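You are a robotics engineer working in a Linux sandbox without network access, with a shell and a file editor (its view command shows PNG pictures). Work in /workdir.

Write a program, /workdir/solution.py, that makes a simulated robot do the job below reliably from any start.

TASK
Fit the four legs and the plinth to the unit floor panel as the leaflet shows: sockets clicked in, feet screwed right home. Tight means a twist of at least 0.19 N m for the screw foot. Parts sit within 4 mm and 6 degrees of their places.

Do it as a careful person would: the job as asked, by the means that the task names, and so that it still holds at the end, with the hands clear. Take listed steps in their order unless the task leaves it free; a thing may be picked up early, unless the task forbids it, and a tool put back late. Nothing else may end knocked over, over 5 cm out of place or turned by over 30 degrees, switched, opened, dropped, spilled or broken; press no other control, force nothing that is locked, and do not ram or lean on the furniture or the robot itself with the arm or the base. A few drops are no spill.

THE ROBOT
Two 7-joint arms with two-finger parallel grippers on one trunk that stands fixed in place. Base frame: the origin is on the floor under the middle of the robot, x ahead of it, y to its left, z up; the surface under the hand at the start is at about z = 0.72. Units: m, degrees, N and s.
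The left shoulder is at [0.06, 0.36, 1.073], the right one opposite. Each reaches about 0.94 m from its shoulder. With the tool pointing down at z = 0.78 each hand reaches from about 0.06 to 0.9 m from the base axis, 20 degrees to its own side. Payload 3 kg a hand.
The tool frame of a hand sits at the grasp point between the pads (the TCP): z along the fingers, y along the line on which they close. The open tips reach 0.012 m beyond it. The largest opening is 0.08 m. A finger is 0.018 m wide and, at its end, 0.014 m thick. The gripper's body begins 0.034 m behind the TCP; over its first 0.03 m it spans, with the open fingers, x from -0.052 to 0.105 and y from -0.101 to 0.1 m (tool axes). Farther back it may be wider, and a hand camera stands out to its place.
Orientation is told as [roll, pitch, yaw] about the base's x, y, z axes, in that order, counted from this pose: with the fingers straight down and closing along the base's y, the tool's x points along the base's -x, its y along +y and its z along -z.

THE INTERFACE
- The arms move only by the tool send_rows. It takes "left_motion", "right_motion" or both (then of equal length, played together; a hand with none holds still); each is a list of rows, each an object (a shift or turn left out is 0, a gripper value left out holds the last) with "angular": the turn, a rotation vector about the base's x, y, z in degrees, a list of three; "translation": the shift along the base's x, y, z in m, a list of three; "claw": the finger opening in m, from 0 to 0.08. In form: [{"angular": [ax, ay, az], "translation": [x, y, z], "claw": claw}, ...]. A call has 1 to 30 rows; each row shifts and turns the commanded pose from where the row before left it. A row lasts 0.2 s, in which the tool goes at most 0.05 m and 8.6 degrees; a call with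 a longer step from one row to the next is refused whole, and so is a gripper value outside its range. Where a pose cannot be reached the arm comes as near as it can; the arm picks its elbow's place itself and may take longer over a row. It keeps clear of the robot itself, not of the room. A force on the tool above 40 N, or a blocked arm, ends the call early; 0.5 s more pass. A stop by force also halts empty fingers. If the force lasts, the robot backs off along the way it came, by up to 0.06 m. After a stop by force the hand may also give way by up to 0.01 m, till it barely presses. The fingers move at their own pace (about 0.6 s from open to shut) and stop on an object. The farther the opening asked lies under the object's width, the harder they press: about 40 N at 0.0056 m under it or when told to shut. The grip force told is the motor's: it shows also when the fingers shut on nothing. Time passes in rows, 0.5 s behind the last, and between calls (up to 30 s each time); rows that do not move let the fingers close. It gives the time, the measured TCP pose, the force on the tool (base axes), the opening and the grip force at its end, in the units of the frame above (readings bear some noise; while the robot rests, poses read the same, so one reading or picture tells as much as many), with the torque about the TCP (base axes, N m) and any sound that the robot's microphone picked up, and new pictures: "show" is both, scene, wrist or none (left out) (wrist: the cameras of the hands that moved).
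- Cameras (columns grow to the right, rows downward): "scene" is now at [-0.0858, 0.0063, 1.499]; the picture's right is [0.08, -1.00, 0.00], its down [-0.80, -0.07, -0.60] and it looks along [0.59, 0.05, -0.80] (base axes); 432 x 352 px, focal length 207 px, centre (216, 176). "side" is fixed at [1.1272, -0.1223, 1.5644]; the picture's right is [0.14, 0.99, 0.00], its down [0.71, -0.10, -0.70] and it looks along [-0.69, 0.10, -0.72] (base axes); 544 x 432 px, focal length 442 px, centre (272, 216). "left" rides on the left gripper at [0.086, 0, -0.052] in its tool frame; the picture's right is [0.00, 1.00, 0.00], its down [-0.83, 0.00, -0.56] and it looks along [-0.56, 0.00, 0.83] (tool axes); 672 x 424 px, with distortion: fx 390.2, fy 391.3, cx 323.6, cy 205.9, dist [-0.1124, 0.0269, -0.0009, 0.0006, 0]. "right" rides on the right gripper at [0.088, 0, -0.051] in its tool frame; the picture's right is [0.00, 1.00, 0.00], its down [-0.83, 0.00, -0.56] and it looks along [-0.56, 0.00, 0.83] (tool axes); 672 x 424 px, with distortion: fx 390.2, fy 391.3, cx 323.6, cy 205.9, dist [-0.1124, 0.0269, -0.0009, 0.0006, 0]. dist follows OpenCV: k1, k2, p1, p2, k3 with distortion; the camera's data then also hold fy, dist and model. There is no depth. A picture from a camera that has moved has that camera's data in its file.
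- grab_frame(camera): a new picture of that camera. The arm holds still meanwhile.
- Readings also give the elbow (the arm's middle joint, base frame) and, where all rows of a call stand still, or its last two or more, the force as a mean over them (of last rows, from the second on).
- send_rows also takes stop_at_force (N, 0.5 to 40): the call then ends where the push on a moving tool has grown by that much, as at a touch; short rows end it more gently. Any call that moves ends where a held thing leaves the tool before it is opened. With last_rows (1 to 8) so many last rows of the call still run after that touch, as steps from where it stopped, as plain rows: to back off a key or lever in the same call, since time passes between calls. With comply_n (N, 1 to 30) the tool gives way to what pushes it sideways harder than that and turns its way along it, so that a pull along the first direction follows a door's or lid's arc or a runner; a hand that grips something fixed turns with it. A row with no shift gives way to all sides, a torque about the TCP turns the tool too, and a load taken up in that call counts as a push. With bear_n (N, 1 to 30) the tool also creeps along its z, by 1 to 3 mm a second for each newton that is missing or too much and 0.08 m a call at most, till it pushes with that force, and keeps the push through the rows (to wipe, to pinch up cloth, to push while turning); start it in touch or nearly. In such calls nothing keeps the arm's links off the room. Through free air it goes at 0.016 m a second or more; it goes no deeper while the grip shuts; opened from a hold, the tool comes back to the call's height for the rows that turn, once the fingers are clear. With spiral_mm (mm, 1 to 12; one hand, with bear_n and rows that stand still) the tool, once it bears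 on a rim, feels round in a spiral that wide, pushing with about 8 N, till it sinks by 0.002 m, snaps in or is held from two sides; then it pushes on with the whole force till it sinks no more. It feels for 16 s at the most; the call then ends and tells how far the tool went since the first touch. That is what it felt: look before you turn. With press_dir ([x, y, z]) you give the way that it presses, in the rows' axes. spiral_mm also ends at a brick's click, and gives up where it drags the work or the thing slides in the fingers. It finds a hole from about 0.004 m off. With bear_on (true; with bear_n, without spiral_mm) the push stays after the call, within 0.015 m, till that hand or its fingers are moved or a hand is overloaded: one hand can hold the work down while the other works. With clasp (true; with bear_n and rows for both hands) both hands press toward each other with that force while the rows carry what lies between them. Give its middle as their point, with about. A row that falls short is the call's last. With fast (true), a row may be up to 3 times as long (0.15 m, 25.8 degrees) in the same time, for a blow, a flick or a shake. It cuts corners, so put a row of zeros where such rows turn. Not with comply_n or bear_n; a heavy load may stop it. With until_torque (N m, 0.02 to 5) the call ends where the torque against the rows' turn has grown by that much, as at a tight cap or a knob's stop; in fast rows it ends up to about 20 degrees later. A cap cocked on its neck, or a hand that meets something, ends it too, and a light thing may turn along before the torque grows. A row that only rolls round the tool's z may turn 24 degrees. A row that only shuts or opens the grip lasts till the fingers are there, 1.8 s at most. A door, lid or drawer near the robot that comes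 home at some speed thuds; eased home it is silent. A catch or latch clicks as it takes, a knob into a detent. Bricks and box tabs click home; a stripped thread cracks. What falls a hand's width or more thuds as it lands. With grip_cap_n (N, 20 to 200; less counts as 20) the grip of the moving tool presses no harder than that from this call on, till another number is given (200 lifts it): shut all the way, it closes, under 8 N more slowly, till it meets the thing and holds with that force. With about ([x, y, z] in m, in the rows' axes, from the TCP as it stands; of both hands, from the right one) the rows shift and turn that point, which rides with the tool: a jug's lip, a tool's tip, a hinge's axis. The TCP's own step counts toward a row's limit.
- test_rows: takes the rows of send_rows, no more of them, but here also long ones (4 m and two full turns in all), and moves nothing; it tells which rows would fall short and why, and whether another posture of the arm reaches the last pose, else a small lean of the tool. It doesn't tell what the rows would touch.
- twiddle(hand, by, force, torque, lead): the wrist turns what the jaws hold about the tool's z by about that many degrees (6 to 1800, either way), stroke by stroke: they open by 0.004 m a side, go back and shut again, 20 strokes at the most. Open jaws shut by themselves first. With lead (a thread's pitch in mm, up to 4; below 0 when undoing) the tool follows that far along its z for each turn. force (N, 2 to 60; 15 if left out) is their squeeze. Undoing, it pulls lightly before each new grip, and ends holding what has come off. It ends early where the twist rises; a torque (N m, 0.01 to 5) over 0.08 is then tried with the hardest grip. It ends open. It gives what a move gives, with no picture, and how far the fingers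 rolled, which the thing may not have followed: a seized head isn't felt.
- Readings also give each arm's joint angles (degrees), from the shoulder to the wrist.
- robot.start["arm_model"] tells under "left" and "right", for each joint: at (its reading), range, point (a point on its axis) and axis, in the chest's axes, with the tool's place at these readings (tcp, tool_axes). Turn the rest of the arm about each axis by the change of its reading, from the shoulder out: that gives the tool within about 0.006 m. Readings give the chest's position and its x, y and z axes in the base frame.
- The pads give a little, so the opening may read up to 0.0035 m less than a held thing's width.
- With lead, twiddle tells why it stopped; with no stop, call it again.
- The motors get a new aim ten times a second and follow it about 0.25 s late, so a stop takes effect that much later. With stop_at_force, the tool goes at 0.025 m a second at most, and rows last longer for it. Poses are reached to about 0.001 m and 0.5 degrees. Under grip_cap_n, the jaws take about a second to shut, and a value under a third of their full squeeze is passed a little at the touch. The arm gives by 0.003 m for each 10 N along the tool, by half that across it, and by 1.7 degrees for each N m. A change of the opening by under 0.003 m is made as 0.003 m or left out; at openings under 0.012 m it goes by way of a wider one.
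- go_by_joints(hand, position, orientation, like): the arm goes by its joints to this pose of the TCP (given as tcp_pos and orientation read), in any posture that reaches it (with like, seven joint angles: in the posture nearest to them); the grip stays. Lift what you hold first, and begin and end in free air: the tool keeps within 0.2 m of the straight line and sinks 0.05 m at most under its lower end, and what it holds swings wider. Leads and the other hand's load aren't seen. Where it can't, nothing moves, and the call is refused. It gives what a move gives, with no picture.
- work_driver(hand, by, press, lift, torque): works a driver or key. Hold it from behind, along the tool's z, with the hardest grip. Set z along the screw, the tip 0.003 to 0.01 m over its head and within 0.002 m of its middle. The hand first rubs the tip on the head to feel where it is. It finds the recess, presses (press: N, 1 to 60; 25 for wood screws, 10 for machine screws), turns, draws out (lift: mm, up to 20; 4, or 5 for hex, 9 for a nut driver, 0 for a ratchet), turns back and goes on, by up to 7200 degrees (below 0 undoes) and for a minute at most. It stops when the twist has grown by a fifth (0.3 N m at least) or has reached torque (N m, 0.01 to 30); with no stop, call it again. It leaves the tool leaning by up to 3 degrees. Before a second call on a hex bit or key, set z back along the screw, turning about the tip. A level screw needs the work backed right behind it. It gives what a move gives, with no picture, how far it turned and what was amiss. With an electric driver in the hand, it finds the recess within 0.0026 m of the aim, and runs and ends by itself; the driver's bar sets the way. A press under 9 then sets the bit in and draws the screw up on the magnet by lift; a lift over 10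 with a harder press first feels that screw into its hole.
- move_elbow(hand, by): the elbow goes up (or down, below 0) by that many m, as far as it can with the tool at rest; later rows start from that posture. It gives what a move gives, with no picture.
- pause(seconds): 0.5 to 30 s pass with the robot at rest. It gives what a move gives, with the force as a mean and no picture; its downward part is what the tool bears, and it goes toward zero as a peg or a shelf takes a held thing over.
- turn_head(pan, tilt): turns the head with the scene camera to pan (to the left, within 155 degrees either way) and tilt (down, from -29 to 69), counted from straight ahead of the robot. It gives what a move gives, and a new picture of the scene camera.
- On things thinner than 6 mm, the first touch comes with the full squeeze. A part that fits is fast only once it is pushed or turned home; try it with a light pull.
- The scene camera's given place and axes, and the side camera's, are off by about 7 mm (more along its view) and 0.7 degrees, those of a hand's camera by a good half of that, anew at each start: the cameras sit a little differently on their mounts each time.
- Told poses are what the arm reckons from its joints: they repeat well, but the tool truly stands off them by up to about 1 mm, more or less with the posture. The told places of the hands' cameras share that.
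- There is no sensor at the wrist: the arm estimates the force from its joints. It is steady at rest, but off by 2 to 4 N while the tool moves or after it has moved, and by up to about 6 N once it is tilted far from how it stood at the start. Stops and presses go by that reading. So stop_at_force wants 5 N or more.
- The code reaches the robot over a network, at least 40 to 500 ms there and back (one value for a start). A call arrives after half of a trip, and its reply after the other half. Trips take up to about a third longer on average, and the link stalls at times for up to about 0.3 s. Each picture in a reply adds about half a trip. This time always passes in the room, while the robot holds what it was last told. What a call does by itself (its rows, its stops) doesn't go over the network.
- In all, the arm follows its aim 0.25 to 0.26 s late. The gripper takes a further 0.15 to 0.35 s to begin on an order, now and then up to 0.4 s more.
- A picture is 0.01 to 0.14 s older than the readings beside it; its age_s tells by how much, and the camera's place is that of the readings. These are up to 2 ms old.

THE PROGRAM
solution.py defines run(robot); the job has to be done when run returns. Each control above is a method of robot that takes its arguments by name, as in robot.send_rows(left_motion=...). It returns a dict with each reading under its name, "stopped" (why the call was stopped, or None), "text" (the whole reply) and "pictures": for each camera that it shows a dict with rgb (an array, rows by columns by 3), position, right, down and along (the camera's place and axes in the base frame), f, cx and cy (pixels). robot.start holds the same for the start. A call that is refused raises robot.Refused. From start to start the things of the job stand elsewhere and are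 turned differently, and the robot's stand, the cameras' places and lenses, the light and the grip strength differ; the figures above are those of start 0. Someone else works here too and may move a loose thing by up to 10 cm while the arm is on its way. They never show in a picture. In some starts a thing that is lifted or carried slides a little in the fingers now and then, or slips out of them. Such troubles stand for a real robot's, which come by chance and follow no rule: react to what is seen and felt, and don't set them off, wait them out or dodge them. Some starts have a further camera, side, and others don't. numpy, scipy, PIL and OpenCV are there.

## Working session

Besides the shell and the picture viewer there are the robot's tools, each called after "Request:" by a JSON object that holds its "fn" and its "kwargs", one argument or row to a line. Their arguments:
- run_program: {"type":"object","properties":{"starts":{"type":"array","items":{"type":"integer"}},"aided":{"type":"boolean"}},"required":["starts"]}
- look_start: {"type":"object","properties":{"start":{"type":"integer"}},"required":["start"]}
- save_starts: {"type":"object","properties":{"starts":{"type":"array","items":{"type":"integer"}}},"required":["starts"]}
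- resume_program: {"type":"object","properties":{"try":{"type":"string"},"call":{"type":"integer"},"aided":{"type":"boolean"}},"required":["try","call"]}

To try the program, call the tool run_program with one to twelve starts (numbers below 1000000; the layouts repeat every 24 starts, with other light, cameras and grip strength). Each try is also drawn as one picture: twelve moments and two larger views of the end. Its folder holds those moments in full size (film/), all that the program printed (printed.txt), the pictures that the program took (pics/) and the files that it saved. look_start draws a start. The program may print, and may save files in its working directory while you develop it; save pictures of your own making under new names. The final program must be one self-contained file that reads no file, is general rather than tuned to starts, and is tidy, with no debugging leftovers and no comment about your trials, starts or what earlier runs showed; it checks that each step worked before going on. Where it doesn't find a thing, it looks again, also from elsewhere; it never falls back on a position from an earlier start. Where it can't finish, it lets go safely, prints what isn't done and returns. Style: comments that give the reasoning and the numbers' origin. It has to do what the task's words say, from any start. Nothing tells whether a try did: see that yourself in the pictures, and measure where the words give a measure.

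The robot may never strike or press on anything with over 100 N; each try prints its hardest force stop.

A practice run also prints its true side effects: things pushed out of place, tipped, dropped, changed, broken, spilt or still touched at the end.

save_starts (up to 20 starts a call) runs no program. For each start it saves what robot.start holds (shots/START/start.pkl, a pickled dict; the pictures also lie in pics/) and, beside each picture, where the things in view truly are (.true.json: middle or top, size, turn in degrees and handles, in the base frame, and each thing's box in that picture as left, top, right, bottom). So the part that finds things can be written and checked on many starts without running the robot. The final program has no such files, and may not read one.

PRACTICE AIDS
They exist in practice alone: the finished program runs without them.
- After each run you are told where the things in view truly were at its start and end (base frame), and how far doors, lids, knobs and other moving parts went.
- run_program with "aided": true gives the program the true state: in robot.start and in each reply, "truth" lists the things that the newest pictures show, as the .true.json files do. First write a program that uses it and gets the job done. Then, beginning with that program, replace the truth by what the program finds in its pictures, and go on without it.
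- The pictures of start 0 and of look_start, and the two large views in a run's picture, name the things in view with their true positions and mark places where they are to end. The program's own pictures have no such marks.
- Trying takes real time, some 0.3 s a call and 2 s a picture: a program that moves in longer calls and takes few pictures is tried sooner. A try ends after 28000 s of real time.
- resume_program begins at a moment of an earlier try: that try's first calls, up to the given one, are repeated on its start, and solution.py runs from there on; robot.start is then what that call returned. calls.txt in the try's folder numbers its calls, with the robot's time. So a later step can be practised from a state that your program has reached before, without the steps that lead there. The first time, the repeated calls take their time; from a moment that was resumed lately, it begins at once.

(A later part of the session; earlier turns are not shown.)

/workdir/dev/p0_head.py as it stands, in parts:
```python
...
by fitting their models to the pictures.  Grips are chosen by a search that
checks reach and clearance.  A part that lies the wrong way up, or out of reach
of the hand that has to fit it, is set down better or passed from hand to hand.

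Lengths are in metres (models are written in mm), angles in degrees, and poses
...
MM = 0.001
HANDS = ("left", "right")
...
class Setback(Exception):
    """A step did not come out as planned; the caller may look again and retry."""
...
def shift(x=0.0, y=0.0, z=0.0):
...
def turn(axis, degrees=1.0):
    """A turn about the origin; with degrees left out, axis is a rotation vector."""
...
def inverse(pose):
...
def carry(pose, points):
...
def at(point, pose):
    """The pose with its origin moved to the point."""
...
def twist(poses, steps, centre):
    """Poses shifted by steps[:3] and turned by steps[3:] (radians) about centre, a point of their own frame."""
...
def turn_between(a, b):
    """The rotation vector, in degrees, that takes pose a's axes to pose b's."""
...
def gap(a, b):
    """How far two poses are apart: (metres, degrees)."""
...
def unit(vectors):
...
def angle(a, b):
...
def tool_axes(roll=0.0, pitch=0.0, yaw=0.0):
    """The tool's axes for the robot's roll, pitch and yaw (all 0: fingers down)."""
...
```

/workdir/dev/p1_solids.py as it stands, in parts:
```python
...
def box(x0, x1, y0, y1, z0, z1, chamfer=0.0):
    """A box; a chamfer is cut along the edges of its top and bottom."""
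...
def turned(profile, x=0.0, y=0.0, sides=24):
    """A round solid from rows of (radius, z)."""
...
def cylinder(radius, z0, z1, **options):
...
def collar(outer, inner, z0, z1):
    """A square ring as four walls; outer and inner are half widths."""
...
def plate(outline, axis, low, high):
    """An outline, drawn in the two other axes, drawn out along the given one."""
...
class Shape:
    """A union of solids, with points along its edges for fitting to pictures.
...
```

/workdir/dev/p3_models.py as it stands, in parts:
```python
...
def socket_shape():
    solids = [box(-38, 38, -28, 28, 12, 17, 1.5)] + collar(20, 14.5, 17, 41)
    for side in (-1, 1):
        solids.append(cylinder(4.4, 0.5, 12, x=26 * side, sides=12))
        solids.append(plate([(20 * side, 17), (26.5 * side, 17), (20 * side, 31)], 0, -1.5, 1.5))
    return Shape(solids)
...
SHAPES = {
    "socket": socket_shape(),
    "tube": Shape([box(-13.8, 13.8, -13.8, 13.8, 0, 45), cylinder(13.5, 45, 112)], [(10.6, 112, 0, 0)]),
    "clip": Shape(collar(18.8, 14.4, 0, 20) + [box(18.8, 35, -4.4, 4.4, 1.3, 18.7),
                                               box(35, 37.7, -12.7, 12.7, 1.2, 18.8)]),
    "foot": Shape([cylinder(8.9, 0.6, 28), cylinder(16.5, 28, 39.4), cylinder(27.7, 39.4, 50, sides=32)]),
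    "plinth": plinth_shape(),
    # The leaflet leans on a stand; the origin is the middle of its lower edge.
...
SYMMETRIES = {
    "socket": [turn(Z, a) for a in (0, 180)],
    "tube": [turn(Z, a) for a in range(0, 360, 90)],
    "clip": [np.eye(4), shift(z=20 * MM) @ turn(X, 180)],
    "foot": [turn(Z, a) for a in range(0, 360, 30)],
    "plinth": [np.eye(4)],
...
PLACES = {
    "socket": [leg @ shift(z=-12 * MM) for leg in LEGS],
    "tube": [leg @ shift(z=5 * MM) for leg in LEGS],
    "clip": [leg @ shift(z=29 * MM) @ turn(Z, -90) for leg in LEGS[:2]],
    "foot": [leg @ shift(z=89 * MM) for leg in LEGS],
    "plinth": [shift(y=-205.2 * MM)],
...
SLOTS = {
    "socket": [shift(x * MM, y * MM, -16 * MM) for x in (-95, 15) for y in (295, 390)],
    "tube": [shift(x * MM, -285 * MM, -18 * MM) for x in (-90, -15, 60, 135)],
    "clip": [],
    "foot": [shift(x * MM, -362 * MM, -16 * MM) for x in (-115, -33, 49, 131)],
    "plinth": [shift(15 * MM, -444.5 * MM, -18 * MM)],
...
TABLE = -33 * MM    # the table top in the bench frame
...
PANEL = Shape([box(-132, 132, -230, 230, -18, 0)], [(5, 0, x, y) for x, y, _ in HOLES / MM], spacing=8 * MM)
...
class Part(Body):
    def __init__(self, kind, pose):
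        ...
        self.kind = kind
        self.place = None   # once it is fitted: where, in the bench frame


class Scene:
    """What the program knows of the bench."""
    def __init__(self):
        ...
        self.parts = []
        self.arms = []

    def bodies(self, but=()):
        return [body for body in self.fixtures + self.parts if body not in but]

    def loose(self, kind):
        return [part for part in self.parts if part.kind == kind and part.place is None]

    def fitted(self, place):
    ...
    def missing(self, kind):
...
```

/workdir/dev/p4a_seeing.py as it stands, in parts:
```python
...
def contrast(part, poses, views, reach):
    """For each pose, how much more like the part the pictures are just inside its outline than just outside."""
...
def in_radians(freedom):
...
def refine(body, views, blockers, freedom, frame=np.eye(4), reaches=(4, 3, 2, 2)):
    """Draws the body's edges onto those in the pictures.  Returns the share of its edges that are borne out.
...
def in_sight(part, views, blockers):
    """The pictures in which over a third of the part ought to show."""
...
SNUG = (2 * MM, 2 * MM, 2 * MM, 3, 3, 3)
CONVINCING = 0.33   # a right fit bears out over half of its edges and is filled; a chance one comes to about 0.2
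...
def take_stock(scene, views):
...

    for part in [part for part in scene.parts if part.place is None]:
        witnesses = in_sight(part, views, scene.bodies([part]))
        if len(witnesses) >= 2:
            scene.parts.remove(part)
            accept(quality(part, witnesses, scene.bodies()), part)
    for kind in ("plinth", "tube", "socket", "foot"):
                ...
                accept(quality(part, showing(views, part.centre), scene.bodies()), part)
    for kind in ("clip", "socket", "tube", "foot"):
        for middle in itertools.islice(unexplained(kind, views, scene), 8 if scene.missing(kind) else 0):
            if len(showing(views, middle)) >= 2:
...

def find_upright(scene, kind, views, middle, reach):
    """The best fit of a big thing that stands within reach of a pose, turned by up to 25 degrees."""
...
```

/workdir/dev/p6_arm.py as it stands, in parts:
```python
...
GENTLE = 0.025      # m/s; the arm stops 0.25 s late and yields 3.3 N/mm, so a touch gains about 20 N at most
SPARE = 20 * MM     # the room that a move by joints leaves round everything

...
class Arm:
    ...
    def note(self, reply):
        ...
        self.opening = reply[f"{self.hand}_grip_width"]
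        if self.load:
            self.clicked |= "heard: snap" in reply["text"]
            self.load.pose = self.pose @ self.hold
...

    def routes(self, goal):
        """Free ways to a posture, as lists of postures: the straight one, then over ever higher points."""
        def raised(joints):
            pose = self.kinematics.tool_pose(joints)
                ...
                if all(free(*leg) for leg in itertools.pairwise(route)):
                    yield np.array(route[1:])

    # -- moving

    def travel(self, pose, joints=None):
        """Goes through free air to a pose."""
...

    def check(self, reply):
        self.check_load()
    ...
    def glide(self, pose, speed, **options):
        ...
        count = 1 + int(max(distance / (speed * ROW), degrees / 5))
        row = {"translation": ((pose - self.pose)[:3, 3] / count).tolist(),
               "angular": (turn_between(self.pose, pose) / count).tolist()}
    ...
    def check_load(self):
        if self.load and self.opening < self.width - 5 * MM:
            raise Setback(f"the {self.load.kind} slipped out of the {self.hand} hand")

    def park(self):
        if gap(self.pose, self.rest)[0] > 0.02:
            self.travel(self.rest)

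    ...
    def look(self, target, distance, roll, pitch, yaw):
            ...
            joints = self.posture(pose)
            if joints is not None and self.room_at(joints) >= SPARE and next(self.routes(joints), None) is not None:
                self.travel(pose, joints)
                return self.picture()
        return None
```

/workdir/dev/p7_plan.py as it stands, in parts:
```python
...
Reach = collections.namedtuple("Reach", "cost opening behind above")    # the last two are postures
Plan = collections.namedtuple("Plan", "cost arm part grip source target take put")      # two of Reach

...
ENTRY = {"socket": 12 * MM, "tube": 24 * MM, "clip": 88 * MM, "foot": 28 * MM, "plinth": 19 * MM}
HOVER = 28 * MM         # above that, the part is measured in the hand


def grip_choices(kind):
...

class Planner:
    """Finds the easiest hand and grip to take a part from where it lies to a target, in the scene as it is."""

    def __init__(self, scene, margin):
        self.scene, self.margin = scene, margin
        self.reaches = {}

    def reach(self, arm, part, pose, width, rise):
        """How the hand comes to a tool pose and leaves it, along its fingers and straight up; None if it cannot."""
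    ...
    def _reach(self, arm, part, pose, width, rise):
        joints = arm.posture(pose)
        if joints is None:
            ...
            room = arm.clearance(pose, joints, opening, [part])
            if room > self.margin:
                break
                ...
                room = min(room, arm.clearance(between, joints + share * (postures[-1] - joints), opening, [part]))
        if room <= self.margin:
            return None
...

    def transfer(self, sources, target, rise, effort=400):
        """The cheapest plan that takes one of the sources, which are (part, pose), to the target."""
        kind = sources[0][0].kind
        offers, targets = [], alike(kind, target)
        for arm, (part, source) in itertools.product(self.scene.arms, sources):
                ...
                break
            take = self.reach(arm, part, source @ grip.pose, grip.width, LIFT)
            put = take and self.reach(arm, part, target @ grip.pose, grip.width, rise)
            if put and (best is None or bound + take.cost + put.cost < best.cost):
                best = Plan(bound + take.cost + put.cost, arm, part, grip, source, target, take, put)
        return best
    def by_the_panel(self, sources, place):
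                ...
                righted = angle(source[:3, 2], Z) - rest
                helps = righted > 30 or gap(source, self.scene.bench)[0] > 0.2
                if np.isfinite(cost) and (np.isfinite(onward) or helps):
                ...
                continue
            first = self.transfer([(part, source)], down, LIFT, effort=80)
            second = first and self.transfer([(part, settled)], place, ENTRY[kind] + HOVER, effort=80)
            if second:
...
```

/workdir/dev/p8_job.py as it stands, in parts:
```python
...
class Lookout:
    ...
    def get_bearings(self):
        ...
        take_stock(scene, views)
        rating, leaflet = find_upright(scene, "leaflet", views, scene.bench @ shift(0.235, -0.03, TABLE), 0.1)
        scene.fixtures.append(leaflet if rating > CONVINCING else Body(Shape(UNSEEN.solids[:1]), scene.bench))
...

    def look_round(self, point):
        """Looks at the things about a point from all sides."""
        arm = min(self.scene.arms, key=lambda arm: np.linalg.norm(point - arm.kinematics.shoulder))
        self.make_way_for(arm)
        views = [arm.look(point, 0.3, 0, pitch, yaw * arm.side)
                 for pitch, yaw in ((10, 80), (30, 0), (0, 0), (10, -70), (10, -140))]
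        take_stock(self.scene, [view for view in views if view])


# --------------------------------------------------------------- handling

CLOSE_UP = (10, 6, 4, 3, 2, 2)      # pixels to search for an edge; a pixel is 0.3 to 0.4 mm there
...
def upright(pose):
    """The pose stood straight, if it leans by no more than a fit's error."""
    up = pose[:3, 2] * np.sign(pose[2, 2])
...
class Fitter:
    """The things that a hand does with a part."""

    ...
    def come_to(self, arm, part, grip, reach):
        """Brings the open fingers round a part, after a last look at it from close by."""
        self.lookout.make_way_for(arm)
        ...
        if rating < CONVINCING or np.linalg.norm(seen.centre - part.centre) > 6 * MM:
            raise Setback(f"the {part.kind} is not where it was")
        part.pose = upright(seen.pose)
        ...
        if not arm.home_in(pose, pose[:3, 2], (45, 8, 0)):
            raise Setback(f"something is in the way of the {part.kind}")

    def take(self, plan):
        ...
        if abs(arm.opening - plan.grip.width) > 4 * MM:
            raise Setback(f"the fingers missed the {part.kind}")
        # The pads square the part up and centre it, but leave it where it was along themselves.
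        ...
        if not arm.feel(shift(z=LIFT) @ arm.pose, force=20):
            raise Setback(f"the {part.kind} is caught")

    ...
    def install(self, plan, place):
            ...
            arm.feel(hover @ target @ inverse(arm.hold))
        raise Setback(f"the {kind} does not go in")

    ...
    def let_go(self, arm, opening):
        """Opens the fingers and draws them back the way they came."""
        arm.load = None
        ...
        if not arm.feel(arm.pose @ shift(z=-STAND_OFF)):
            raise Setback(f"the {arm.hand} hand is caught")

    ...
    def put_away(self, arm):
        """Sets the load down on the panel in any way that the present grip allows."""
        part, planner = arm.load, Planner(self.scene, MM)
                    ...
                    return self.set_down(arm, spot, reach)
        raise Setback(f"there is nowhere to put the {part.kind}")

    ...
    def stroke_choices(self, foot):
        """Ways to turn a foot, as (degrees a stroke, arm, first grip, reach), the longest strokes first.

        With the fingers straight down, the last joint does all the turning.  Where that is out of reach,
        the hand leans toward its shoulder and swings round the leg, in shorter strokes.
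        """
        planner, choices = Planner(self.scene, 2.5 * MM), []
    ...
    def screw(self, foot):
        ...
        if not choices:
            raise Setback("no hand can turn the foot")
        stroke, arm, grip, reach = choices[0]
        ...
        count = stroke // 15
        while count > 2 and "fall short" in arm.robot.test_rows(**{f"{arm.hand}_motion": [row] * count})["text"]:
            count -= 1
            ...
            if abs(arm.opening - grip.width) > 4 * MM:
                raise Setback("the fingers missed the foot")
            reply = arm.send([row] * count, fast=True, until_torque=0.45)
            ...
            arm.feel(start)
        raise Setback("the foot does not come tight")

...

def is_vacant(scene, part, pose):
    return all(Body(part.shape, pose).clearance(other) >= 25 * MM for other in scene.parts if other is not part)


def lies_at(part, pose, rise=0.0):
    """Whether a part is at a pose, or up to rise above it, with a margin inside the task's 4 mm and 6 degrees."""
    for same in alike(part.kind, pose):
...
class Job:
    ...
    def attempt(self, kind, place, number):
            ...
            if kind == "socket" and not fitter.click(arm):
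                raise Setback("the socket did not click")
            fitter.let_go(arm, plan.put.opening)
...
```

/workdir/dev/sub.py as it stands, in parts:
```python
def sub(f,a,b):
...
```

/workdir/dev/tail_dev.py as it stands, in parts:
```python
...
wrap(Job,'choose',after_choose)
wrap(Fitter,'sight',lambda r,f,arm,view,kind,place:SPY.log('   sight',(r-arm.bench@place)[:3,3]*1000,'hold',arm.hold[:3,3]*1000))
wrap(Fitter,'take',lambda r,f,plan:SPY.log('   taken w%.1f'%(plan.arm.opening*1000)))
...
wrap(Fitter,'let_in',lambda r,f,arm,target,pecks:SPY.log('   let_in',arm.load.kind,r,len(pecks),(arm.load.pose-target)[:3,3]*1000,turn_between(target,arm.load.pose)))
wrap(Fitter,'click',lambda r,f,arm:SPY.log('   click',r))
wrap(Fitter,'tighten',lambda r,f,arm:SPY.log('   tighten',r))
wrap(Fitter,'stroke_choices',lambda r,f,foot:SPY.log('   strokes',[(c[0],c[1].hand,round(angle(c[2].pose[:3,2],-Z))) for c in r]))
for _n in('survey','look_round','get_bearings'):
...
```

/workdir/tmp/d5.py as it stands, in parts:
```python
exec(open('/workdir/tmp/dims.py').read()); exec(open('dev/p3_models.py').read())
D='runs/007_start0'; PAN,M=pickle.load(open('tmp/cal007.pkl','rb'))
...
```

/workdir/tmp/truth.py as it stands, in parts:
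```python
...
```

View /workdir/tmp/a.png

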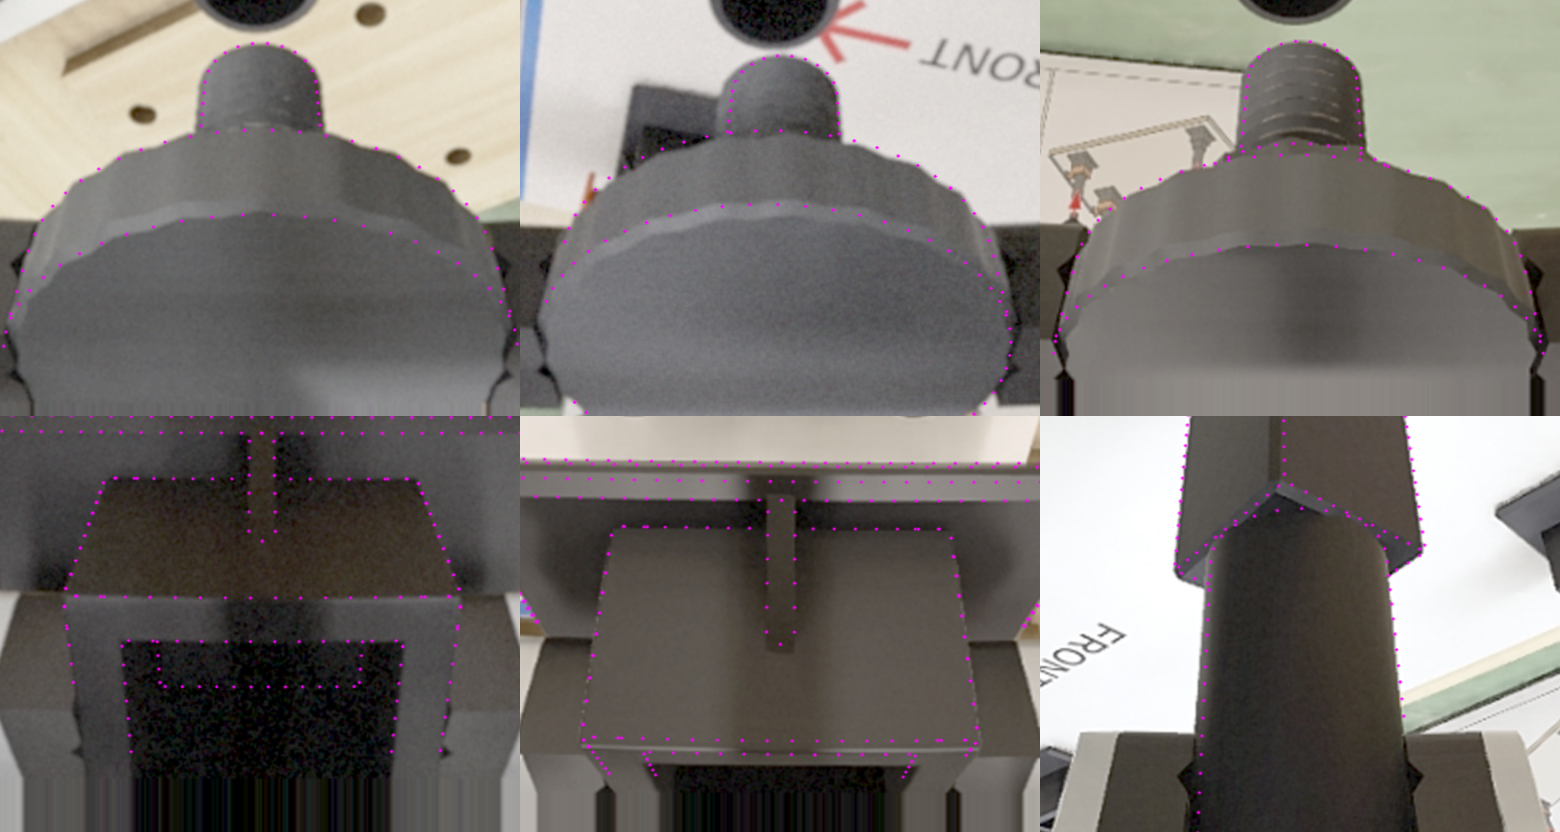

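```bash
cd /workdir; cat > tmp/t10.py <<'E'
exec(open('/workdir/dev/lib.py').read())
kind=sys.argv[1]
def foot(p): return Shape([turned([(p['rs']-p['cs'],0),(p['rs'],p['cs']),(p['rs'],28)]),cylinder(p['rh'],p['zh'],p['zd']),turned([(p['rd'],p['zd']),(p['rd'],50-p['c']),(p['rd']-p['c'],50)],sides=32)])
def clip(p): return Shape(collar(p['o'],p['i'],0,20)+[box(p['o'],p['x0'],-p['s'],p['s'],p['zs'],20-p['zs']),box(p['x0'],p['x1'],-p['t'],p['t'],p['zt'],20-p['zt'])])
def tube(p):
    h,c=p['h'],p['c']
    return Shape([box(-h,h,-h,h,0,p['z'],c),cylinder(p['r'],p['z'],112)],[(p['b'],112,0,0)])
def socket(p):
    solids=[box(-p['fx'],p['fx'],-p['fy'],p['fy'],12,p['fz'],p['c'])]+collar(p['o'],p['i'],p['fz'],p['top'])
    for side in(-1,1):
        solids.append(cylinder(4.4,p['peg'],12,x=26*side,sides=12)); solids.append(plate([(p['o']*side,p['fz']),(p['ry']*side,p['fz']),(p['o']*side,p['rz'])],0,-p['rw'],p['rw']))
    return Shape(solids)
P={'foot':dict(rs=9.2,cs=.8,rh=16.5,zh=28,zd=39.4,rd=27.6,c=1.),'clip':dict(o=18.8,i=14.4,x0=35,x1=37.7,s=4.4,zs=1.3,t=12.7,zt=1.2),
   'tube':dict(h=13.8,c=.8,z=45,r=13.5,b=10.6),'socket':dict(fx=38,fy=28,fz=17,c=1.5,o=20,i=14.5,top=41,peg=.5,ry=26.5,rz=31,rw=1.5)}[kind]
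V=[v for v in map(load_view,sorted(glob.glob('runs/015*/v*.pkl'))) if v.parts[0].kind==kind]
V=V[::max(1,len(V)//45)]
def score(shape):
    o=[]
    for v in V:
        p=Part(kind,v.parts[0].pose); p.shape=shape
        bl=[b for b in v.others if np.linalg.norm(b.centre-p.centre)>0.012]
        o.append(refine(p,[v],bl,SNUG,reaches=(5,3,2,2)))
    return np.mean(o)
mk=globals()[kind]; print(len(V),'old',score(SHAPES[kind])); best=score(mk(P)); print(best)
for step in (.5,.25,.25):
    for k in P:
        for sg in(1,-1):
            ok=False
            while True:
                Q=dict(P); Q[k]+=sg*step
                if k in('c','cs') and Q[k]<.05: break
                s=score(mk(Q))
                if s>best+2e-4: best,P,ok=s,Q,True
                else: break
            if ok: break
print(kind,best,{k:round(x,2) for k,x in P.items()})
E
(python3 tmp/t10.py foot; python3 tmp/t10.py tube) > tmp/o1 & (python3 tmp/t10.py clip; python3 tmp/t10.py socket) > tmp/o2; wait; cat tmp/o1 tmp/o2
```

```text
52 old 0.5451126677275567
0.5430057067864215
foot 0.6030702062643821 {'rs': 9.7, 'cs': 2.3, 'rh': 16.5, 'zh': 28.25, 'zd': 40.15, 'rd': 27.85, 'c': 1.0}
65 old 0.6335659669543247
0.5892497409223825
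tube 0.6329291450486126 {'h': 13.55, 'c': 1.05, 'z': 47.5, 'r': 13.5, 'b': 11.1}
71 old 0.7010173123217017
0.7010173123217017
clip 0.7590891223470638 {'o': 18.8, 'i': 14.65, 'x0': 34.75, 'x1': 37.7, 's': 3.9, 'zs': 1.05, 't': 11.95, 'zt': 1.95}
61 old 0.5612657296195066
0.5612657296195066
socket 0.6556698885398661 {'fx': 37.5, 'fy': 28.0, 'fz': 17, 'c': 2.0, 'o': 19.75, 'i': 14.5, 'top': 41.25, 'peg': 1.0, 'ry': 26.75, 'rz': 31, 'rw': 1.5}
```

```bash
cd /workdir; cp -r dev /workdir/tmp/dev_bak_015; cat > tmp/e1.py <<'E'
exec(open('/workdir/dev/sub.py').read())
sub('p0_head.py','''checks reach and clearance.  A part that lies the wrong way up, or out of reach
of the hand that has to fit it, is set down better or passed from hand to hand.''','''checks reach and clearance.  A part that lies the wrong way up, or out of reach
of the hand that has to fit it, is first set down on the panel and taken anew.
Each step is checked; after a setback the program looks again and retries.''')
sub('p3_models.py','[box(-38, 38, -28, 28, 12, 17, 1.5)] + collar(20, 14.5, 17, 41)','[box(-37.7, 37.7, -28, 28, 12, 17, 2)] + collar(19.85, 14.5, 17, 41.3)')
sub('p3_models.py','plate([(20 * side, 17), (26.5 * side, 17), (20 * side, 31)], 0, -1.5, 1.5)','plate([(19.85 * side, 17), (26.7 * side, 17), (19.85 * side, 31)], 0, -1.5, 1.5)')
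between('p3_models.py','    "clip": Shape(collar','    "plinth": plinth_shape','''    "clip": Shape(collar(18.8, 14.55, 0, 20) + [box(18.8, 34.8, -4, 4, 1.2, 18.8),
                                                box(34.8, 37.7, -12.1, 12.1, 1.7, 18.3)]),
    "foot": Shape([turned([(7.6, 0), (9.6, 2), (9.6, 28.2)]), cylinder(16.5, 28.2, 40),
                   turned([(27.8, 40), (27.8, 49), (26.8, 50)], sides=32)]),
''')
sub('p3_models.py','leg @ shift(z=29 * MM) @ turn(Z, -90)','leg @ shift(z=30 * MM) @ turn(Z, -90)')
sub('p3_models.py','''        self.place = None   # once it is fitted: where, in the bench frame
''','''        self.place = None       # once it is fitted: where, in the bench frame
        self.doubted = False    # whether a close look has failed to make it out
''')
sub('p3_models.py','''        self.arms = []

''','''        self.arms = []
        self.last_seen = {}     # for each kind, the pose from which a part last went missing

    def forget(self, part):
        self.parts.remove(part)
        self.last_seen[part.kind] = part.pose

''')
sub('p3_models.py','''    def loose(self, kind):
        return [part for part in self.parts if part.kind == kind and part.place is None]
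''','''    def loose(self, kind=None):
        return [part for part in self.parts if part.place is None and kind in (None, part.kind)]
''')
sub('p4a_seeing.py','''    for part in [part for part in scene.parts if part.place is None]:
        witnesses = in_sight(part, views, scene.bodies([part]))
        if len(witnesses) >= 2:
            scene.parts.remove(part)
''','''    for part in scene.loose():
        witnesses = in_sight(part, views, scene.bodies([part]))
        if len(witnesses) >= 2:
            scene.forget(part)
''')
sub('p4a_seeing.py','''    for kind in ("clip", "socket", "tube", "foot"):
        for middle''','''    if scene.missing("plinth"):
        accept(*find_upright(scene, "plinth", views, scene.last_seen.get("plinth", scene.bench @ SLOTS["plinth"][0])))
    for kind in ("clip", "socket", "tube", "foot"):
        for middle''')
between('p4a_seeing.py','def find_upright',None,'''def find_upright(scene, kind, views, middle):
    """The best fit, as (quality, thing), of a big thing that stands within 0.1 m and 25 degrees of a pose."""
    thing = Part(kind, middle)
    steps = np.random.default_rng(0).uniform(-1, 1, (1500, 6)) * in_radians((0.1, 0.1, 0, 0, 0, 25))
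    poses = twist(np.tile(middle, (len(steps), 1, 1)), steps, thing.shape.centre)
    promising = np.argsort(-contrast(thing, poses, views, 15 * MM))[:20]
    return best_fit(thing, poses[promising], views, scene.bodies(), (15 * MM, 15 * MM, 5 * MM, 0, 0, 4)), thing


''')
# arm
between('p6_arm.py','    def routes(self, goal):','        def raised','''    def route(self, goal):
        """A free way to a posture, as a list of postures: straight, or else over ever higher points; or None."""
''')
sub('p6_arm.py','''                    yield np.array(route[1:])
''','''                    return np.array(route[1:])
        return None
''')
between('p6_arm.py','    def travel(','    def check(self','''    def travel(self, pose, joints):
        """Goes through free air to a pose, in the given posture."""
        route = self.route(joints)
        if route is None:
            raise Setback(f"the {self.hand} hand finds no free way")
        self.follow(route, pose)

    def follow(self, route, pose):
        for via in route[:-1]:
            self.swing_to(self.kinematics.tool_pose(via), via)
        self.swing_to(pose, route[-1])

    def swing_to(self, pose, joints, splits=2):
        """Turns all joints evenly.  Where the robot refuses, goes the same way in halves, and at last by rows."""
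        orientation = Rotation.from_matrix((pose @ inverse(tool_axes()))[:3, :3]).as_euler("xyz", degrees=True)
        try:
            reply = self.note(self.robot.go_by_joints(hand=self.hand, position=pose[:3, 3].tolist(),
                                                      orientation=orientation.tolist(), like=joints.tolist()))
        except self.robot.Refused:
            if splits:
                halfway = (self.joints + joints) / 2
                self.swing_to(self.kinematics.tool_pose(halfway), halfway, splits - 1)
                self.swing_to(pose, joints, splits - 1)
                return
            reply = self.glide(pose, BRISK)
        self.check(reply)

''')
sub('p6_arm.py','self.travel(self.rest)','self.travel(self.rest, self.posture(self.rest))')
sub('p6_arm.py','''            if joints is not None and self.room_at(joints) >= SPARE and next(self.routes(joints), None) is not None:
                self.travel(pose, joints)
                return self.picture()
''','''            route = self.route(joints) if joints is not None and self.room_at(joints) >= SPARE else None
            if route is not None:
                self.follow(route, pose)
                return self.picture()
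''')
sub('p6_arm.py','''            raise Setback(f"the {self.load.kind} slipped out of the {self.hand} hand")''','''            raise Setback(f"the {self.load.kind} slipped in the {self.hand} hand")''')
# planner
between('p7_plan.py','    def reach(self','        joints = arm.posture(pose)','''    def reach(self, arm, part, pose, width, rise, margin=ROOMY):
        """How the hand comes to a tool pose and leaves it, along its fingers and straight up; None if it cannot."""
        key = arm, part, np.round(pose, 4).tobytes(), width, rise, margin
        if key not in self.reaches:
            self.reaches[key] = self._reach(arm, part, pose, width, rise, margin)
        return self.reaches[key]

    @staticmethod
    def _reach(arm, part, pose, width, rise, margin):
''')
sub('p7_plan.py','if room > self.margin:','if room > margin:')
sub('p7_plan.py','if room <= self.margin:','if room <= margin:')
sub('p7_plan.py','''    """Finds the easiest hand and grip to take a part from where it lies to a target, in the scene as it is."""

    def __init__(self, scene, margin):''','''    """Finds the easiest hand and grip to take a part from where it lies to a target, in the scene as it is.

    The hand stays margin clear of other things as it takes a part or sets it down, and ROOMY as it fits it.
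    """

    def __init__(self, scene, margin=ROOMY):''')
sub('p7_plan.py','''    def transfer(self, sources, target, rise, effort=400):
        """The cheapest plan that takes one of the sources, which are (part, pose), to the target."""
        kind = sources[0][0].kind
''','''    def transfer(self, sources, target, fitting, effort=400):
        """The cheapest plan that takes one of the sources, which are (part, pose), to the target."""
        kind = sources[0][0].kind
        rise, margin = (ENTRY[kind] + HOVER, ROOMY) if fitting else (LIFT, self.margin)
''')
sub('p7_plan.py','source @ grip.pose, grip.width, LIFT)','source @ grip.pose, grip.width, LIFT, self.margin)')
sub('p7_plan.py','target @ grip.pose, grip.width, rise)','target @ grip.pose, grip.width, rise, margin)')
sub('p7_plan.py','down, LIFT, effort=80)','down, False, effort=80)')
sub('p7_plan.py','place, ENTRY[kind] + HOVER, effort=80)','place, True, effort=80)')
sub('p7_plan.py','gap(source, self.scene.bench)[0] > 0.2','np.linalg.norm((source - self.scene.bench)[:2, 3]) > 0.14')
sub('p7_plan.py','''HOVER = 28 * MM         # above that, the part is measured in the hand
''','''HOVER = 28 * MM         # above that, the part is measured in the hand
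ROOMY = 2.5 * MM        # covers the errors of a part's measured pose and of the arm
''')
sub('p7_plan.py','"plan", "x"' if 0 else '''Plan = collections.namedtuple("Plan", "cost arm part grip source target take put")      # two of Reach''','''Plan = collections.namedtuple("Plan", "cost arm part grip source target take put fitting")  # take, put: Reach''')
sub('p7_plan.py','source, target, take, put)','source, target, take, put, fitting)')
sub('p7_plan.py','''class Planner:''','''def is_vacant(scene, part, pose):
    return all(Body(part.shape, pose).clearance(other) >= 25 * MM for other in scene.parts if other is not part)


class Planner:''')
E
python3 tmp/e1.py
cat > tmp/e2.py <<'E'
exec(open('/workdir/dev/sub.py').read())
sub('p8_job.py','scene.bench @ shift(0.235, -0.03, TABLE), 0.1)','scene.bench @ shift(0.235, -0.03, TABLE))')
between('p8_job.py','    def look_round',None,'''    def look_round(self, point):
        """Looks from all sides at the things on the bench about or under a point."""
        point = np.r_[point[:2], min(point[2], self.scene.bench[2, 3] + 0.07)]
        arm = min(self.scene.arms, key=lambda arm: np.linalg.norm(point - arm.kinematics.shoulder))
        self.make_way_for(arm)
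        views = [arm.look(point, 0.3, 0, pitch, yaw * arm.side)
                 for pitch, yaw in ((10, 80), (30, 0), (0, 0), (10, -70), (10, -140))]
        take_stock(self.scene, [view for view in views if view])


''')
E
python3 tmp/e2.py; git -C /workdir status 2>/dev/null | head -2; mv dev/p8_job.py dev/p8a_lookout.py
cat > dev/p8b_fitter.py <<'E'
# --------------------------------------------------------------- handling

CLOSE_UP = (10, 6, 4, 3, 2, 2)      # pixels to search for an edge; a pixel is 0.3 to 0.4 mm there
IN_HAND = (3 * MM, 0.5 * MM, 3 * MM, 2, 6, 3)       # the pads centre a part and leave it free to slide between them
ON_PANEL = (MM, MM, 0.4 * MM, 0.4, 0.4, 0.5)
# Ways in which a part may have slid between the pads: along the tool's x and z, and about the closing line.
SLIDES = [shift(x * MM, 0, z * MM) @ turn(Y, lean)
          for x, z, lean in itertools.product((-6, 0, 6), (-5, 0, 5, 10), range(-24, 25, 12))]
# How far above its place a part stands once it is let in: on its pegs' barbs, or at the start of its thread.
STANDS = {"socket": 6 * MM, "tube": 0.0, "clip": 0.0, "foot": 9 * MM, "plinth": 0.0}
# The fits have about a millimetre of play, so tries lie that far apart (mm).
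PECKS = np.vstack([[0, 0], circle(1.1, 0, sides=6)[:, :2], circle(2.2, 0, sides=10)[:, :2]])
PITCH = 3 * MM      # of the feet's thread
TIGHT = 0.5         # N m; 0.19 are asked for, and the arm's reckoning of a twist is good to about 0.2


def upright(pose):
    """The pose stood straight, if it leans by no more than a fit's error."""
    up = pose[:3, 2] * np.sign(pose[2, 2])
    return at(pose[:3, 3], turn(unit(np.cross(up, Z)), angle(up, Z)) @ pose) if angle(up, Z) < 2.5 else pose


def lies_at(part, pose, rise=0.0):
    """Whether a part is at a pose, or up to rise above it, with a margin inside the task's 4 mm and 6 degrees."""
    for same in alike(part.kind, pose):
        x, y, z = part.centre - carry(same, part.shape.centre)
        askew = angle(part.pose[:3, 2], same[:3, 2]) if part.kind == "foot" else gap(part.pose, same)[1]
        if np.hypot(x, y) < 3.5 * MM and -3 * MM < z < rise + 3 * MM and askew < 5:
            return True
    return False


class Fitter:
    """The things that a hand does with a part."""

    def __init__(self, scene, lookout):
        self.scene, self.lookout = scene, lookout

    # -- taking

    def come_to(self, arm, part, grip, reach):
        """Brings the open fingers round a part, after a last look at it from close by."""
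        self.lookout.make_way_for(arm)
        arm.claw(reach.opening)
        arm.travel(part.pose @ grip.pose @ shift(z=-STAND_OFF), reach.behind)
        seen = Part(part.kind, part.pose)
        rating = quality(seen, [arm.picture()], self.scene.bodies([part]), reaches=CLOSE_UP)
        if rating > CONVINCING and np.linalg.norm(seen.centre - part.centre) < 6 * MM:
            part.pose, part.doubted = upright(seen.pose), False
            part.pose = shift(*(seen.centre - part.centre)) @ part.pose
        elif not part.doubted:
            # If the looks from all round that follow find it there after all, they are believed.
            part.doubted = True
            raise Setback(f"the {part.kind} is not where it was")
        pose = part.pose @ grip.pose
        if not arm.home_in(pose, pose[:3, 2], (45, 8, 0)):
            raise Setback(f"something is in the way of the {part.kind}")

    def take(self, plan):
        arm, part = plan.arm, plan.part
        part.pose = plan.source
        self.come_to(arm, part, plan.grip, plan.take)
        arm.claw(0, grip_cap_n=200)
        if abs(arm.opening - plan.grip.width) > 4 * MM:
            raise Setback(f"the fingers missed the {part.kind}")
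        # The pads square the part up and centre it, but leave it where it was along themselves.
        off = carry(inverse(arm.pose), (part.pose @ plan.grip.pose)[:3, 3]) * (1, 0, 1)
        arm.load, arm.hold = part, shift(*off) @ inverse(plan.grip.pose)
        arm.width, arm.clicked = arm.opening, False
        if not arm.feel(shift(z=LIFT) @ arm.pose, force=20):
            raise Setback(f"the {part.kind} is caught")

    def measure(self, arm, view):
        """Finds out how the load sits in the fingers, by its edges alone: it hangs in the hand's shadow.

        Returns whether it was made out.
        """
        blockers, fits = self.scene.bodies([arm.load]), []
        for slide in SLIDES:
            seen = Part(arm.load.kind, arm.pose @ slide @ arm.hold)
            share = refine(seen, [view], blockers, IN_HAND, arm.pose, CLOSE_UP)
            # A slide has to be borne out clearly.
            fits.append((share - 0.08 * (not np.allclose(slide, np.eye(4))), seen.pose))
        share, pose = max(fits, key=lambda fit: fit[0])
        if share > 0.25:
            arm.load.pose, arm.hold = pose, inverse(arm.pose) @ pose
        return share > 0.25

    # -- fitting

    def sight(self, arm, place):
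        """Where the load's place is, by one picture that shows both: the camera's own errors then cancel."""
        kind, view = arm.load.kind, arm.picture()
        if not self.measure(arm, view):
            raise Setback(f"the {kind} is not made out in the hand")
        under = [part for part in self.scene.parts if part.place is not None and part.kind in ("socket", "tube")
                 and np.linalg.norm((part.place - place)[:2, 3]) < MM]
        host = max(under, key=lambda part: part.place[2, 3], default=None)
        origin = host.place if host else np.eye(4)
        mark = Body(host.shape if host else PANEL, arm.bench @ origin)
        refine(mark, [view], [part for part in self.scene.parts if part is not host], ON_PANEL, reaches=CLOSE_UP[1:])
        # What counts is where the part has to enter.
        entry = carry(place, ENTRY[kind] * Z)
        return shift(*(carry(mark.pose @ inverse(origin), entry) - carry(arm.bench, entry))) @ arm.bench @ place

    def let_in(self, arm, target, pecks):
        """Lowers the load into its place; where it stands on a rim, feels round or tries a little to the side."""
        kind = arm.load.kind
        height = ENTRY[kind]

        def stands():
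            return (arm.load.pose - target)[2, 3]

        for x, y in pecks:
            aim = shift(x * MM, y * MM) @ target @ inverse(arm.hold)
            arm.feel(shift(z=height + 14 * MM) @ aim)
            arm.home_in(shift(z=height) @ aim, -Z, (8, 3))
            arm.feel(shift(z=STANDS[kind] - 2 * MM) @ aim, CREEP, 7)
            if stands() > STANDS[kind] + 3 * MM and kind in ("socket", "tube", "plinth"):
                arm.send([{}] * 8, bear_n=10, spiral_mm=4, press_dir=[0, 0, -1])
                arm.check_load()
            height = stands()
            if height < STANDS[kind] + 3 * MM:
                return True
            arm.feel(shift(z=4 * MM) @ arm.pose)
        return False

    def install(self, plan, place):
        """Carries the load to its place and puts it in.  Returns where the place was seen to be."""
        arm, kind = plan.arm, plan.part.kind
        same = inverse(self.scene.bench @ place) @ plan.target      # which of the part's like turns was chosen
        hover = shift(z=ENTRY[kind] + HOVER)
        arm.travel(hover @ plan.target @ plan.grip.pose, plan.put.above)
        for pecks in (PECKS[:1], PECKS[:1], PECKS[:7], PECKS[7:]):
            target = self.sight(arm, place) @ same
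            for tool in (pose @ inverse(arm.hold) for pose in (hover @ target, target)):
                joints = arm.posture(tool, arm.joints)
                if joints is None or arm.clearance(tool, joints, arm.opening, [arm.load]) < 0:
                    raise Setback(f"the {kind} sits askew in the hand")
            if gap(arm.load.pose, hover @ target)[1] > 4:
                arm.feel(hover @ target @ inverse(arm.hold))
                target = self.sight(arm, place) @ same
            if self.let_in(arm, target, pecks):
                return target
            arm.feel(hover @ target @ inverse(arm.hold))
        raise Setback(f"the {kind} does not go in")

    @staticmethod
    def click(arm):
        """Presses a socket home: with 30 N, and if that is not enough, up to the robot's own stop at 40 N."""
        arm.send([{}] * 10, bear_n=30, press_dir=[0, 0, -1])
        for _ in range(8):
            if arm.clicked or arm.send([{"translation": [0, 0, -MM]}])["stopped"]:
                break
        arm.send([{}] * 6, bear_n=3, press_dir=[0, 0, -1])
        if not arm.clicked:
            raise Setback("the socket did not click")

    def confirm(self, arm, part, target, rise=0.0):
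        """Checks that the part just let go of is at its place: from where the hand is, or else from all round."""
        part.pose = shift(z=rise) @ target
        if quality(part, [arm.picture()], self.scene.bodies([part]), reaches=CLOSE_UP) > CONVINCING:
            if lies_at(part, target, rise):
                return
        self.lookout.look_round(part.centre)
        if part not in self.scene.parts or not lies_at(part, target, rise):
            raise Setback(f"the {part.kind} does not seem to be in its place")

    # -- letting go

    @staticmethod
    def let_go(arm, opening):
        """Opens the fingers and draws them back the way they came."""
        arm.load = None
        arm.claw(opening)
        if not arm.feel(arm.pose @ shift(z=-STAND_OFF)):
            raise Setback(f"the {arm.hand} hand is caught")

    def set_down(self, arm, target, reach):
        """Carries the load to a free spot on the panel and leaves it there."""
        part = arm.load
        arm.travel(shift(z=LIFT) @ target @ inverse(arm.hold), reach.above)
        self.measure(arm, arm.picture())
        lowest = carry(part.pose, part.shape.corners)[:, 2].min() - arm.bench[2, 3]
        if arm.feel(shift(z=5 * MM - lowest) @ arm.pose):
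            arm.feel(shift(z=-10 * MM) @ arm.pose, CREEP, 6)
        self.let_go(arm, reach.opening)

    def put_away(self, arm):
        """Sets the load down on the panel in any way that the present grip allows."""
        part, planner = arm.load, Planner(self.scene)
        # 0.18 m up, any part is clear of a finished leg.
        if not arm.feel(shift(z=max(0, arm.bench[2, 3] + 0.18 - part.centre[2])) @ arm.pose, force=20):
            raise Setback(f"the {part.kind} is stuck")
        spots = [self.scene.bench @ station @ turn(Z, yaw) @ lying(part.kind, tilt) @ same
                 for station in STATIONS for yaw in range(0, 360, 30) for tilt, _ in RESTS[part.kind]
                 for same in SYMMETRIES[part.kind]]
        for spot in sorted(spots, key=lambda spot: angle((spot @ inverse(arm.hold))[:3, 2], -Z) // 10)[:600]:
            reach = is_vacant(self.scene, part, spot) and planner.reach(arm, part, spot @ inverse(arm.hold),
                                                                        arm.width, LIFT, MM)
            if reach:
                self.set_down(arm, spot, reach)
                return
        raise Setback(f"there is nowhere to put the {part.kind}")

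    def free(self, arm):
        """Empties a hand, and gets it clear of things."""
        if arm.load:
            arm.claw(0)
            arm.width = arm.opening
        if arm.load and arm.opening < 2 * MM:
            self.scene.forget(arm.load)
            arm.load = None
        if arm.load:
            try:
                self.put_away(arm)
            except Setback:
                if arm.load and arm.opening > arm.width - 5 * MM:
                    # It is stuck or has nowhere to go: it is left on whatever lies below.
                    arm.feel(shift(z=-0.3) @ arm.pose, force=7)
                elif arm.load:
                    raise
        if arm.load or arm.room_at(arm.joints) < SPARE:
            self.let_go(arm, arm.opening + 12 * MM)

    # -- screwing

    def stroke_choices(self, foot):
        """Ways to turn a foot, as (degrees a stroke, arm, first grip, reach), the longest strokes first.

        With the fingers straight down, the last joint does all the turning.  Where that is out of reach,
        the hand leans toward its shoulder and swings round the leg, in shorter strokes.
        """
        planner, choices = Planner(self.scene), []
        for lean in (0, 12, 24, 36):
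            for arm, pitch in itertools.product(self.scene.arms, {lean, -lean}):
                ring = [Grip(turn(Z, -about) @ at(46 * MM * Z, tool_axes(pitch=pitch)), 55 * MM, 0)
                        for about in range(0, 360, 15)]
                tools = [foot.pose @ grip.pose for grip in ring]
                postures = [arm.posture(tool) for tool in tools]
                free = [q is not None and arm.clearance(tool, q, 0.07, [foot]) > 4 * MM
                        for tool, q in zip(tools, postures)]
                smooth = [free[k - 1] and free[k] and np.abs(postures[k - 1] - postures[k]).max() < 35
                          for k in range(24)]
                # Of the longest run of smooth steps, one is left spare at either end.
                length, k = max((sum(itertools.takewhile(bool, smooth[k:] + smooth[:k])), k) for k in range(24))
                reach = length > 4 and planner.reach(arm, foot, tools[k], ring[k].width, 0.0)
                if reach:
                    choices.append((min(15 * (length - 2), 270), arm, ring[k], reach))
            if any(choice[0] >= 120 for choice in choices):
                break
        return sorted(choices, key=lambda choice: (-choice[0], choice[3].cost))

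    def screw(self, foot, target):
        """Turns a foot in, stroke by stroke, till it is tight."""
        foot.pose = squared_up(foot)
        choices = self.stroke_choices(foot)
        if not choices:
            raise Setback("no hand can turn the foot")
        stroke, arm, grip, reach = choices[0]
        self.come_to(arm, foot, grip, reach)
        row = {"angular": [0, 0, -15], "translation": [0, 0, -PITCH * 15 / 360]}
        back = {name: np.negative(step).tolist() for name, step in row.items()}
        start, count = arm.pose, stroke // 15
        while count > 2 and "fall short" in arm.robot.test_rows(**{f"{arm.hand}_motion": [row] * count})["text"]:
            count -= 1
        # The thread takes three turns; five are allowed for.
        for _ in range(1 + 1800 // (15 * count)):
            # A light grip is the torque limiter: at 20 N the pads slip at 0.4 to 0.9 N m.
            arm.claw(0, grip_cap_n=20)
            if abs(arm.opening - grip.width) > 4 * MM:
                raise Setback("the fingers missed the foot")
            stopped = arm.send([row] * count, fast=True, until_torque=0.45)["stopped"]
            twist_held = self.wind_up(arm) if stopped or arm.torque[2] > 0.35 else arm.torque[2]
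            arm.claw(grip.width + 12 * MM)
            # What the open hand reads is the error of the reading.
            if twist_held - arm.torque[2] > TIGHT:
                self.let_go(arm, reach.opening)
                self.confirm(arm, foot, target)
                return
            turned_by = -turn_between(start, arm.pose)[2] % 360
            rows = [back] * (round(turned_by / 15) % 24)
            if rows:
                arm.check(arm.send(rows, fast=True))
            arm.feel(start)
        raise Setback("the foot does not come tight")

    @staticmethod
    def wind_up(arm):
        """Turns on by single degrees, with the full grip, till the twist reads well over TIGHT.  Returns it."""
        arm.claw(0, grip_cap_n=200)
        for _ in range(25):
            arm.send([{"angular": [0, 0, -1]}])
            if arm.torque[2] > TIGHT + 0.25:
                break
        return arm.torque[2]


E
cat > dev/p9_job.py <<'E'
# ---------------------------------------------------------------- the job

class Job:
    def __init__(self, robot):
        self.scene = Scene()
        self.scene.arms = [Arm(robot, hand, self.scene) for hand in HANDS]
        self.lookout = Lookout(robot, self.scene)
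        self.fitter = Fitter(self.scene, self.lookout)
        self.troubles = Setback, robot.Refused
        self.busy = None    # the part that has been gone for, but is not fitted yet

    def choose(self, kind, place):
        """A plan for the next move toward filling a place; None if there is none."""
        scene = self.scene
        target = scene.bench @ place
        # A part that lies in the way comes first.
        astray = [part for part in scene.loose() if part.clearance(Body(SHAPES[kind], target)) < 10 * MM]
        sources = [(part, squared_up(part)) for part in astray[:1] or scene.loose(kind)]
        if not sources:
            return None
        its_kind = sources[0][0].kind
        # Where parts lie close together, the guarded approach has to make up for a lack of room.
        for margin in (ROOMY, 0.5 * MM, -MM):
            planner = Planner(scene, margin)
            if its_kind == kind:
                plan = planner.transfer(sources, target, True) or planner.by_the_panel(sources, target)
            else:
                plan = planner.by_the_panel(sources, scene.bench @ PLACES[its_kind][0])
            if plan:
                return plan
        return None

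    def attempt(self, kind, place, number):
        """One try at getting a part to a place, or at least a step nearer."""
        scene, fitter = self.scene, self.fitter
        target, rise = scene.bench @ place, STANDS[kind] if kind == "foot" else 0.0
        self.busy = part = next((part for part in scene.loose(kind) if lies_at(part, target, rise)), None)
        if not part:
            plan = self.choose(kind, place)
            if not plan:
                self.lookout.survey(kind, 25 * number)
                return
            self.busy = part = plan.part
            fitter.take(plan)
            if not plan.fitting:
                fitter.set_down(plan.arm, plan.target, plan.put)
                return
            target = fitter.install(plan, place)
            if kind == "socket":
                fitter.click(plan.arm)
            fitter.let_go(plan.arm, plan.put.opening)
            fitter.confirm(plan.arm, part, target, rise)
        if kind == "foot":
            fitter.screw(part, target)
        part.place, part.pose, self.busy = place, scene.bench @ place, None

    def regroup(self):
        """Frees the hands, and looks at what has become of the part that was in work."""
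        for arm in self.scene.arms:
            self.fitter.free(arm)
        self.lookout.look_round(self.busy.centre)
        if self.busy not in self.scene.parts and self.scene.missing(self.busy.kind):
            self.lookout.survey(self.busy.kind, 0)

    def fit(self, kind, place):
        for number in range(12):
            try:
                if self.busy:
                    self.regroup()
                self.attempt(kind, place, number)
            except self.troubles as trouble:
                print(f"Trying again: {trouble}.")
            if self.scene.fitted(place):
                return
        raise Setback(f"no {kind} could be fitted")

    def work(self):
        self.lookout.get_bearings()
        for kind, places in PLACES.items():
            # Tubes and feet lie at the front, so the rear legs get theirs first.
            for place in places[2:] + places[:2] if kind in ("tube", "foot") else places:
                self.fit(kind, place)

    def finish(self):
        """Lets go, takes the hands clear, and tells how far the job has got."""
        for arm, step in itertools.product(self.scene.arms, (self.fitter.free, Arm.park)):
            try:
                step(arm)
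            except self.troubles as trouble:
                print(f"While clearing away: {trouble}.")
        left = {kind: sum(not self.scene.fitted(place) for place in places) for kind, places in PLACES.items()}
        undone = ", ".join(f"{count} x {kind}" for kind, count in left.items() if count)
        print(f"Not fitted: {undone}." if undone else "All parts are fitted.")


def run(robot):
    job = Job(robot)
    try:
        job.work()
    except job.troubles as trouble:
        print(f"Stopping: {trouble}.")
    finally:
        job.finish()
E
cat > tmp/e3.py <<'E'
exec(open('/workdir/dev/sub.py').read())
sub('p6_arm.py','''SPARE = 20''','''CREEP = 0.006       # m/s, for the last millimetres of a fit
SPARE = 20''')
sub('p6_arm.py','''        if self.load:
            self.clicked''','''        self.torque = np.array(reply[f"{self.hand}_torque"], float)
        if self.load:
            self.clicked''')
sub('tail_dev.py',"wrap(Fitter,'sight',lambda r,f,arm,view,kind,place:SPY.log('   sight',(r-arm.bench@place)[:3,3]*1000,'hold',arm.hold[:3,3]*1000))",
'''wrap(Fitter,'sight',lambda r,f,arm,place:SPY.log('   sight',(r-arm.bench@place)[:3,3]*1000,'hold',arm.hold[:3,3]*1000))
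_measure=Fitter.measure
def measure(f,arm,view):
    before=arm.load.pose; r=_measure(f,arm,view); p=arm.load
    SPY.log('   measure',p.kind,r,'q%.2f'%refine(Part(p.kind,p.pose),[view],[],IN_HAND,arm.pose),'moved',(p.centre-carry(before,p.shape.centre))@arm.pose[:3,:3]*1000,turn_between(before,p.pose)@arm.pose[:3,:3],err(p)); dump_view('measure',view,[p,Part(p.kind,before)])
    return r
Fitter.measure=measure''')
sub('tail_dev.py','    p,d=r\n','    p=r; d=p and p.fitting\n')
sub('tail_dev.py',"wrap(Fitter,'click',lambda r,f,arm:SPY.log('   click',r))\nwrap(Fitter,'tighten',lambda r,f,arm:SPY.log('   tighten',r))\n",
"""_wind=Fitter.wind_up
def wind_up(arm):
    n=SPY.n; r=_wind(arm); SPY.log('   wind_up',SPY.n-n-1,r); return r
Fitter.wind_up=staticmethod(wind_up)
wrap(Arm,'claw',lambda r,arm,o,**k:abs(o-.067)<1e-6 and SPY.log('      open torque',arm.torque[2]))
""")
E
python3 tmp/e3.py; dev/build.sh dev/tail_dev.py; python3 -m pyflakes solution.py 2>&1 | head
```

```text
1958 solution.py
python3.13: No module named pyflakes
```

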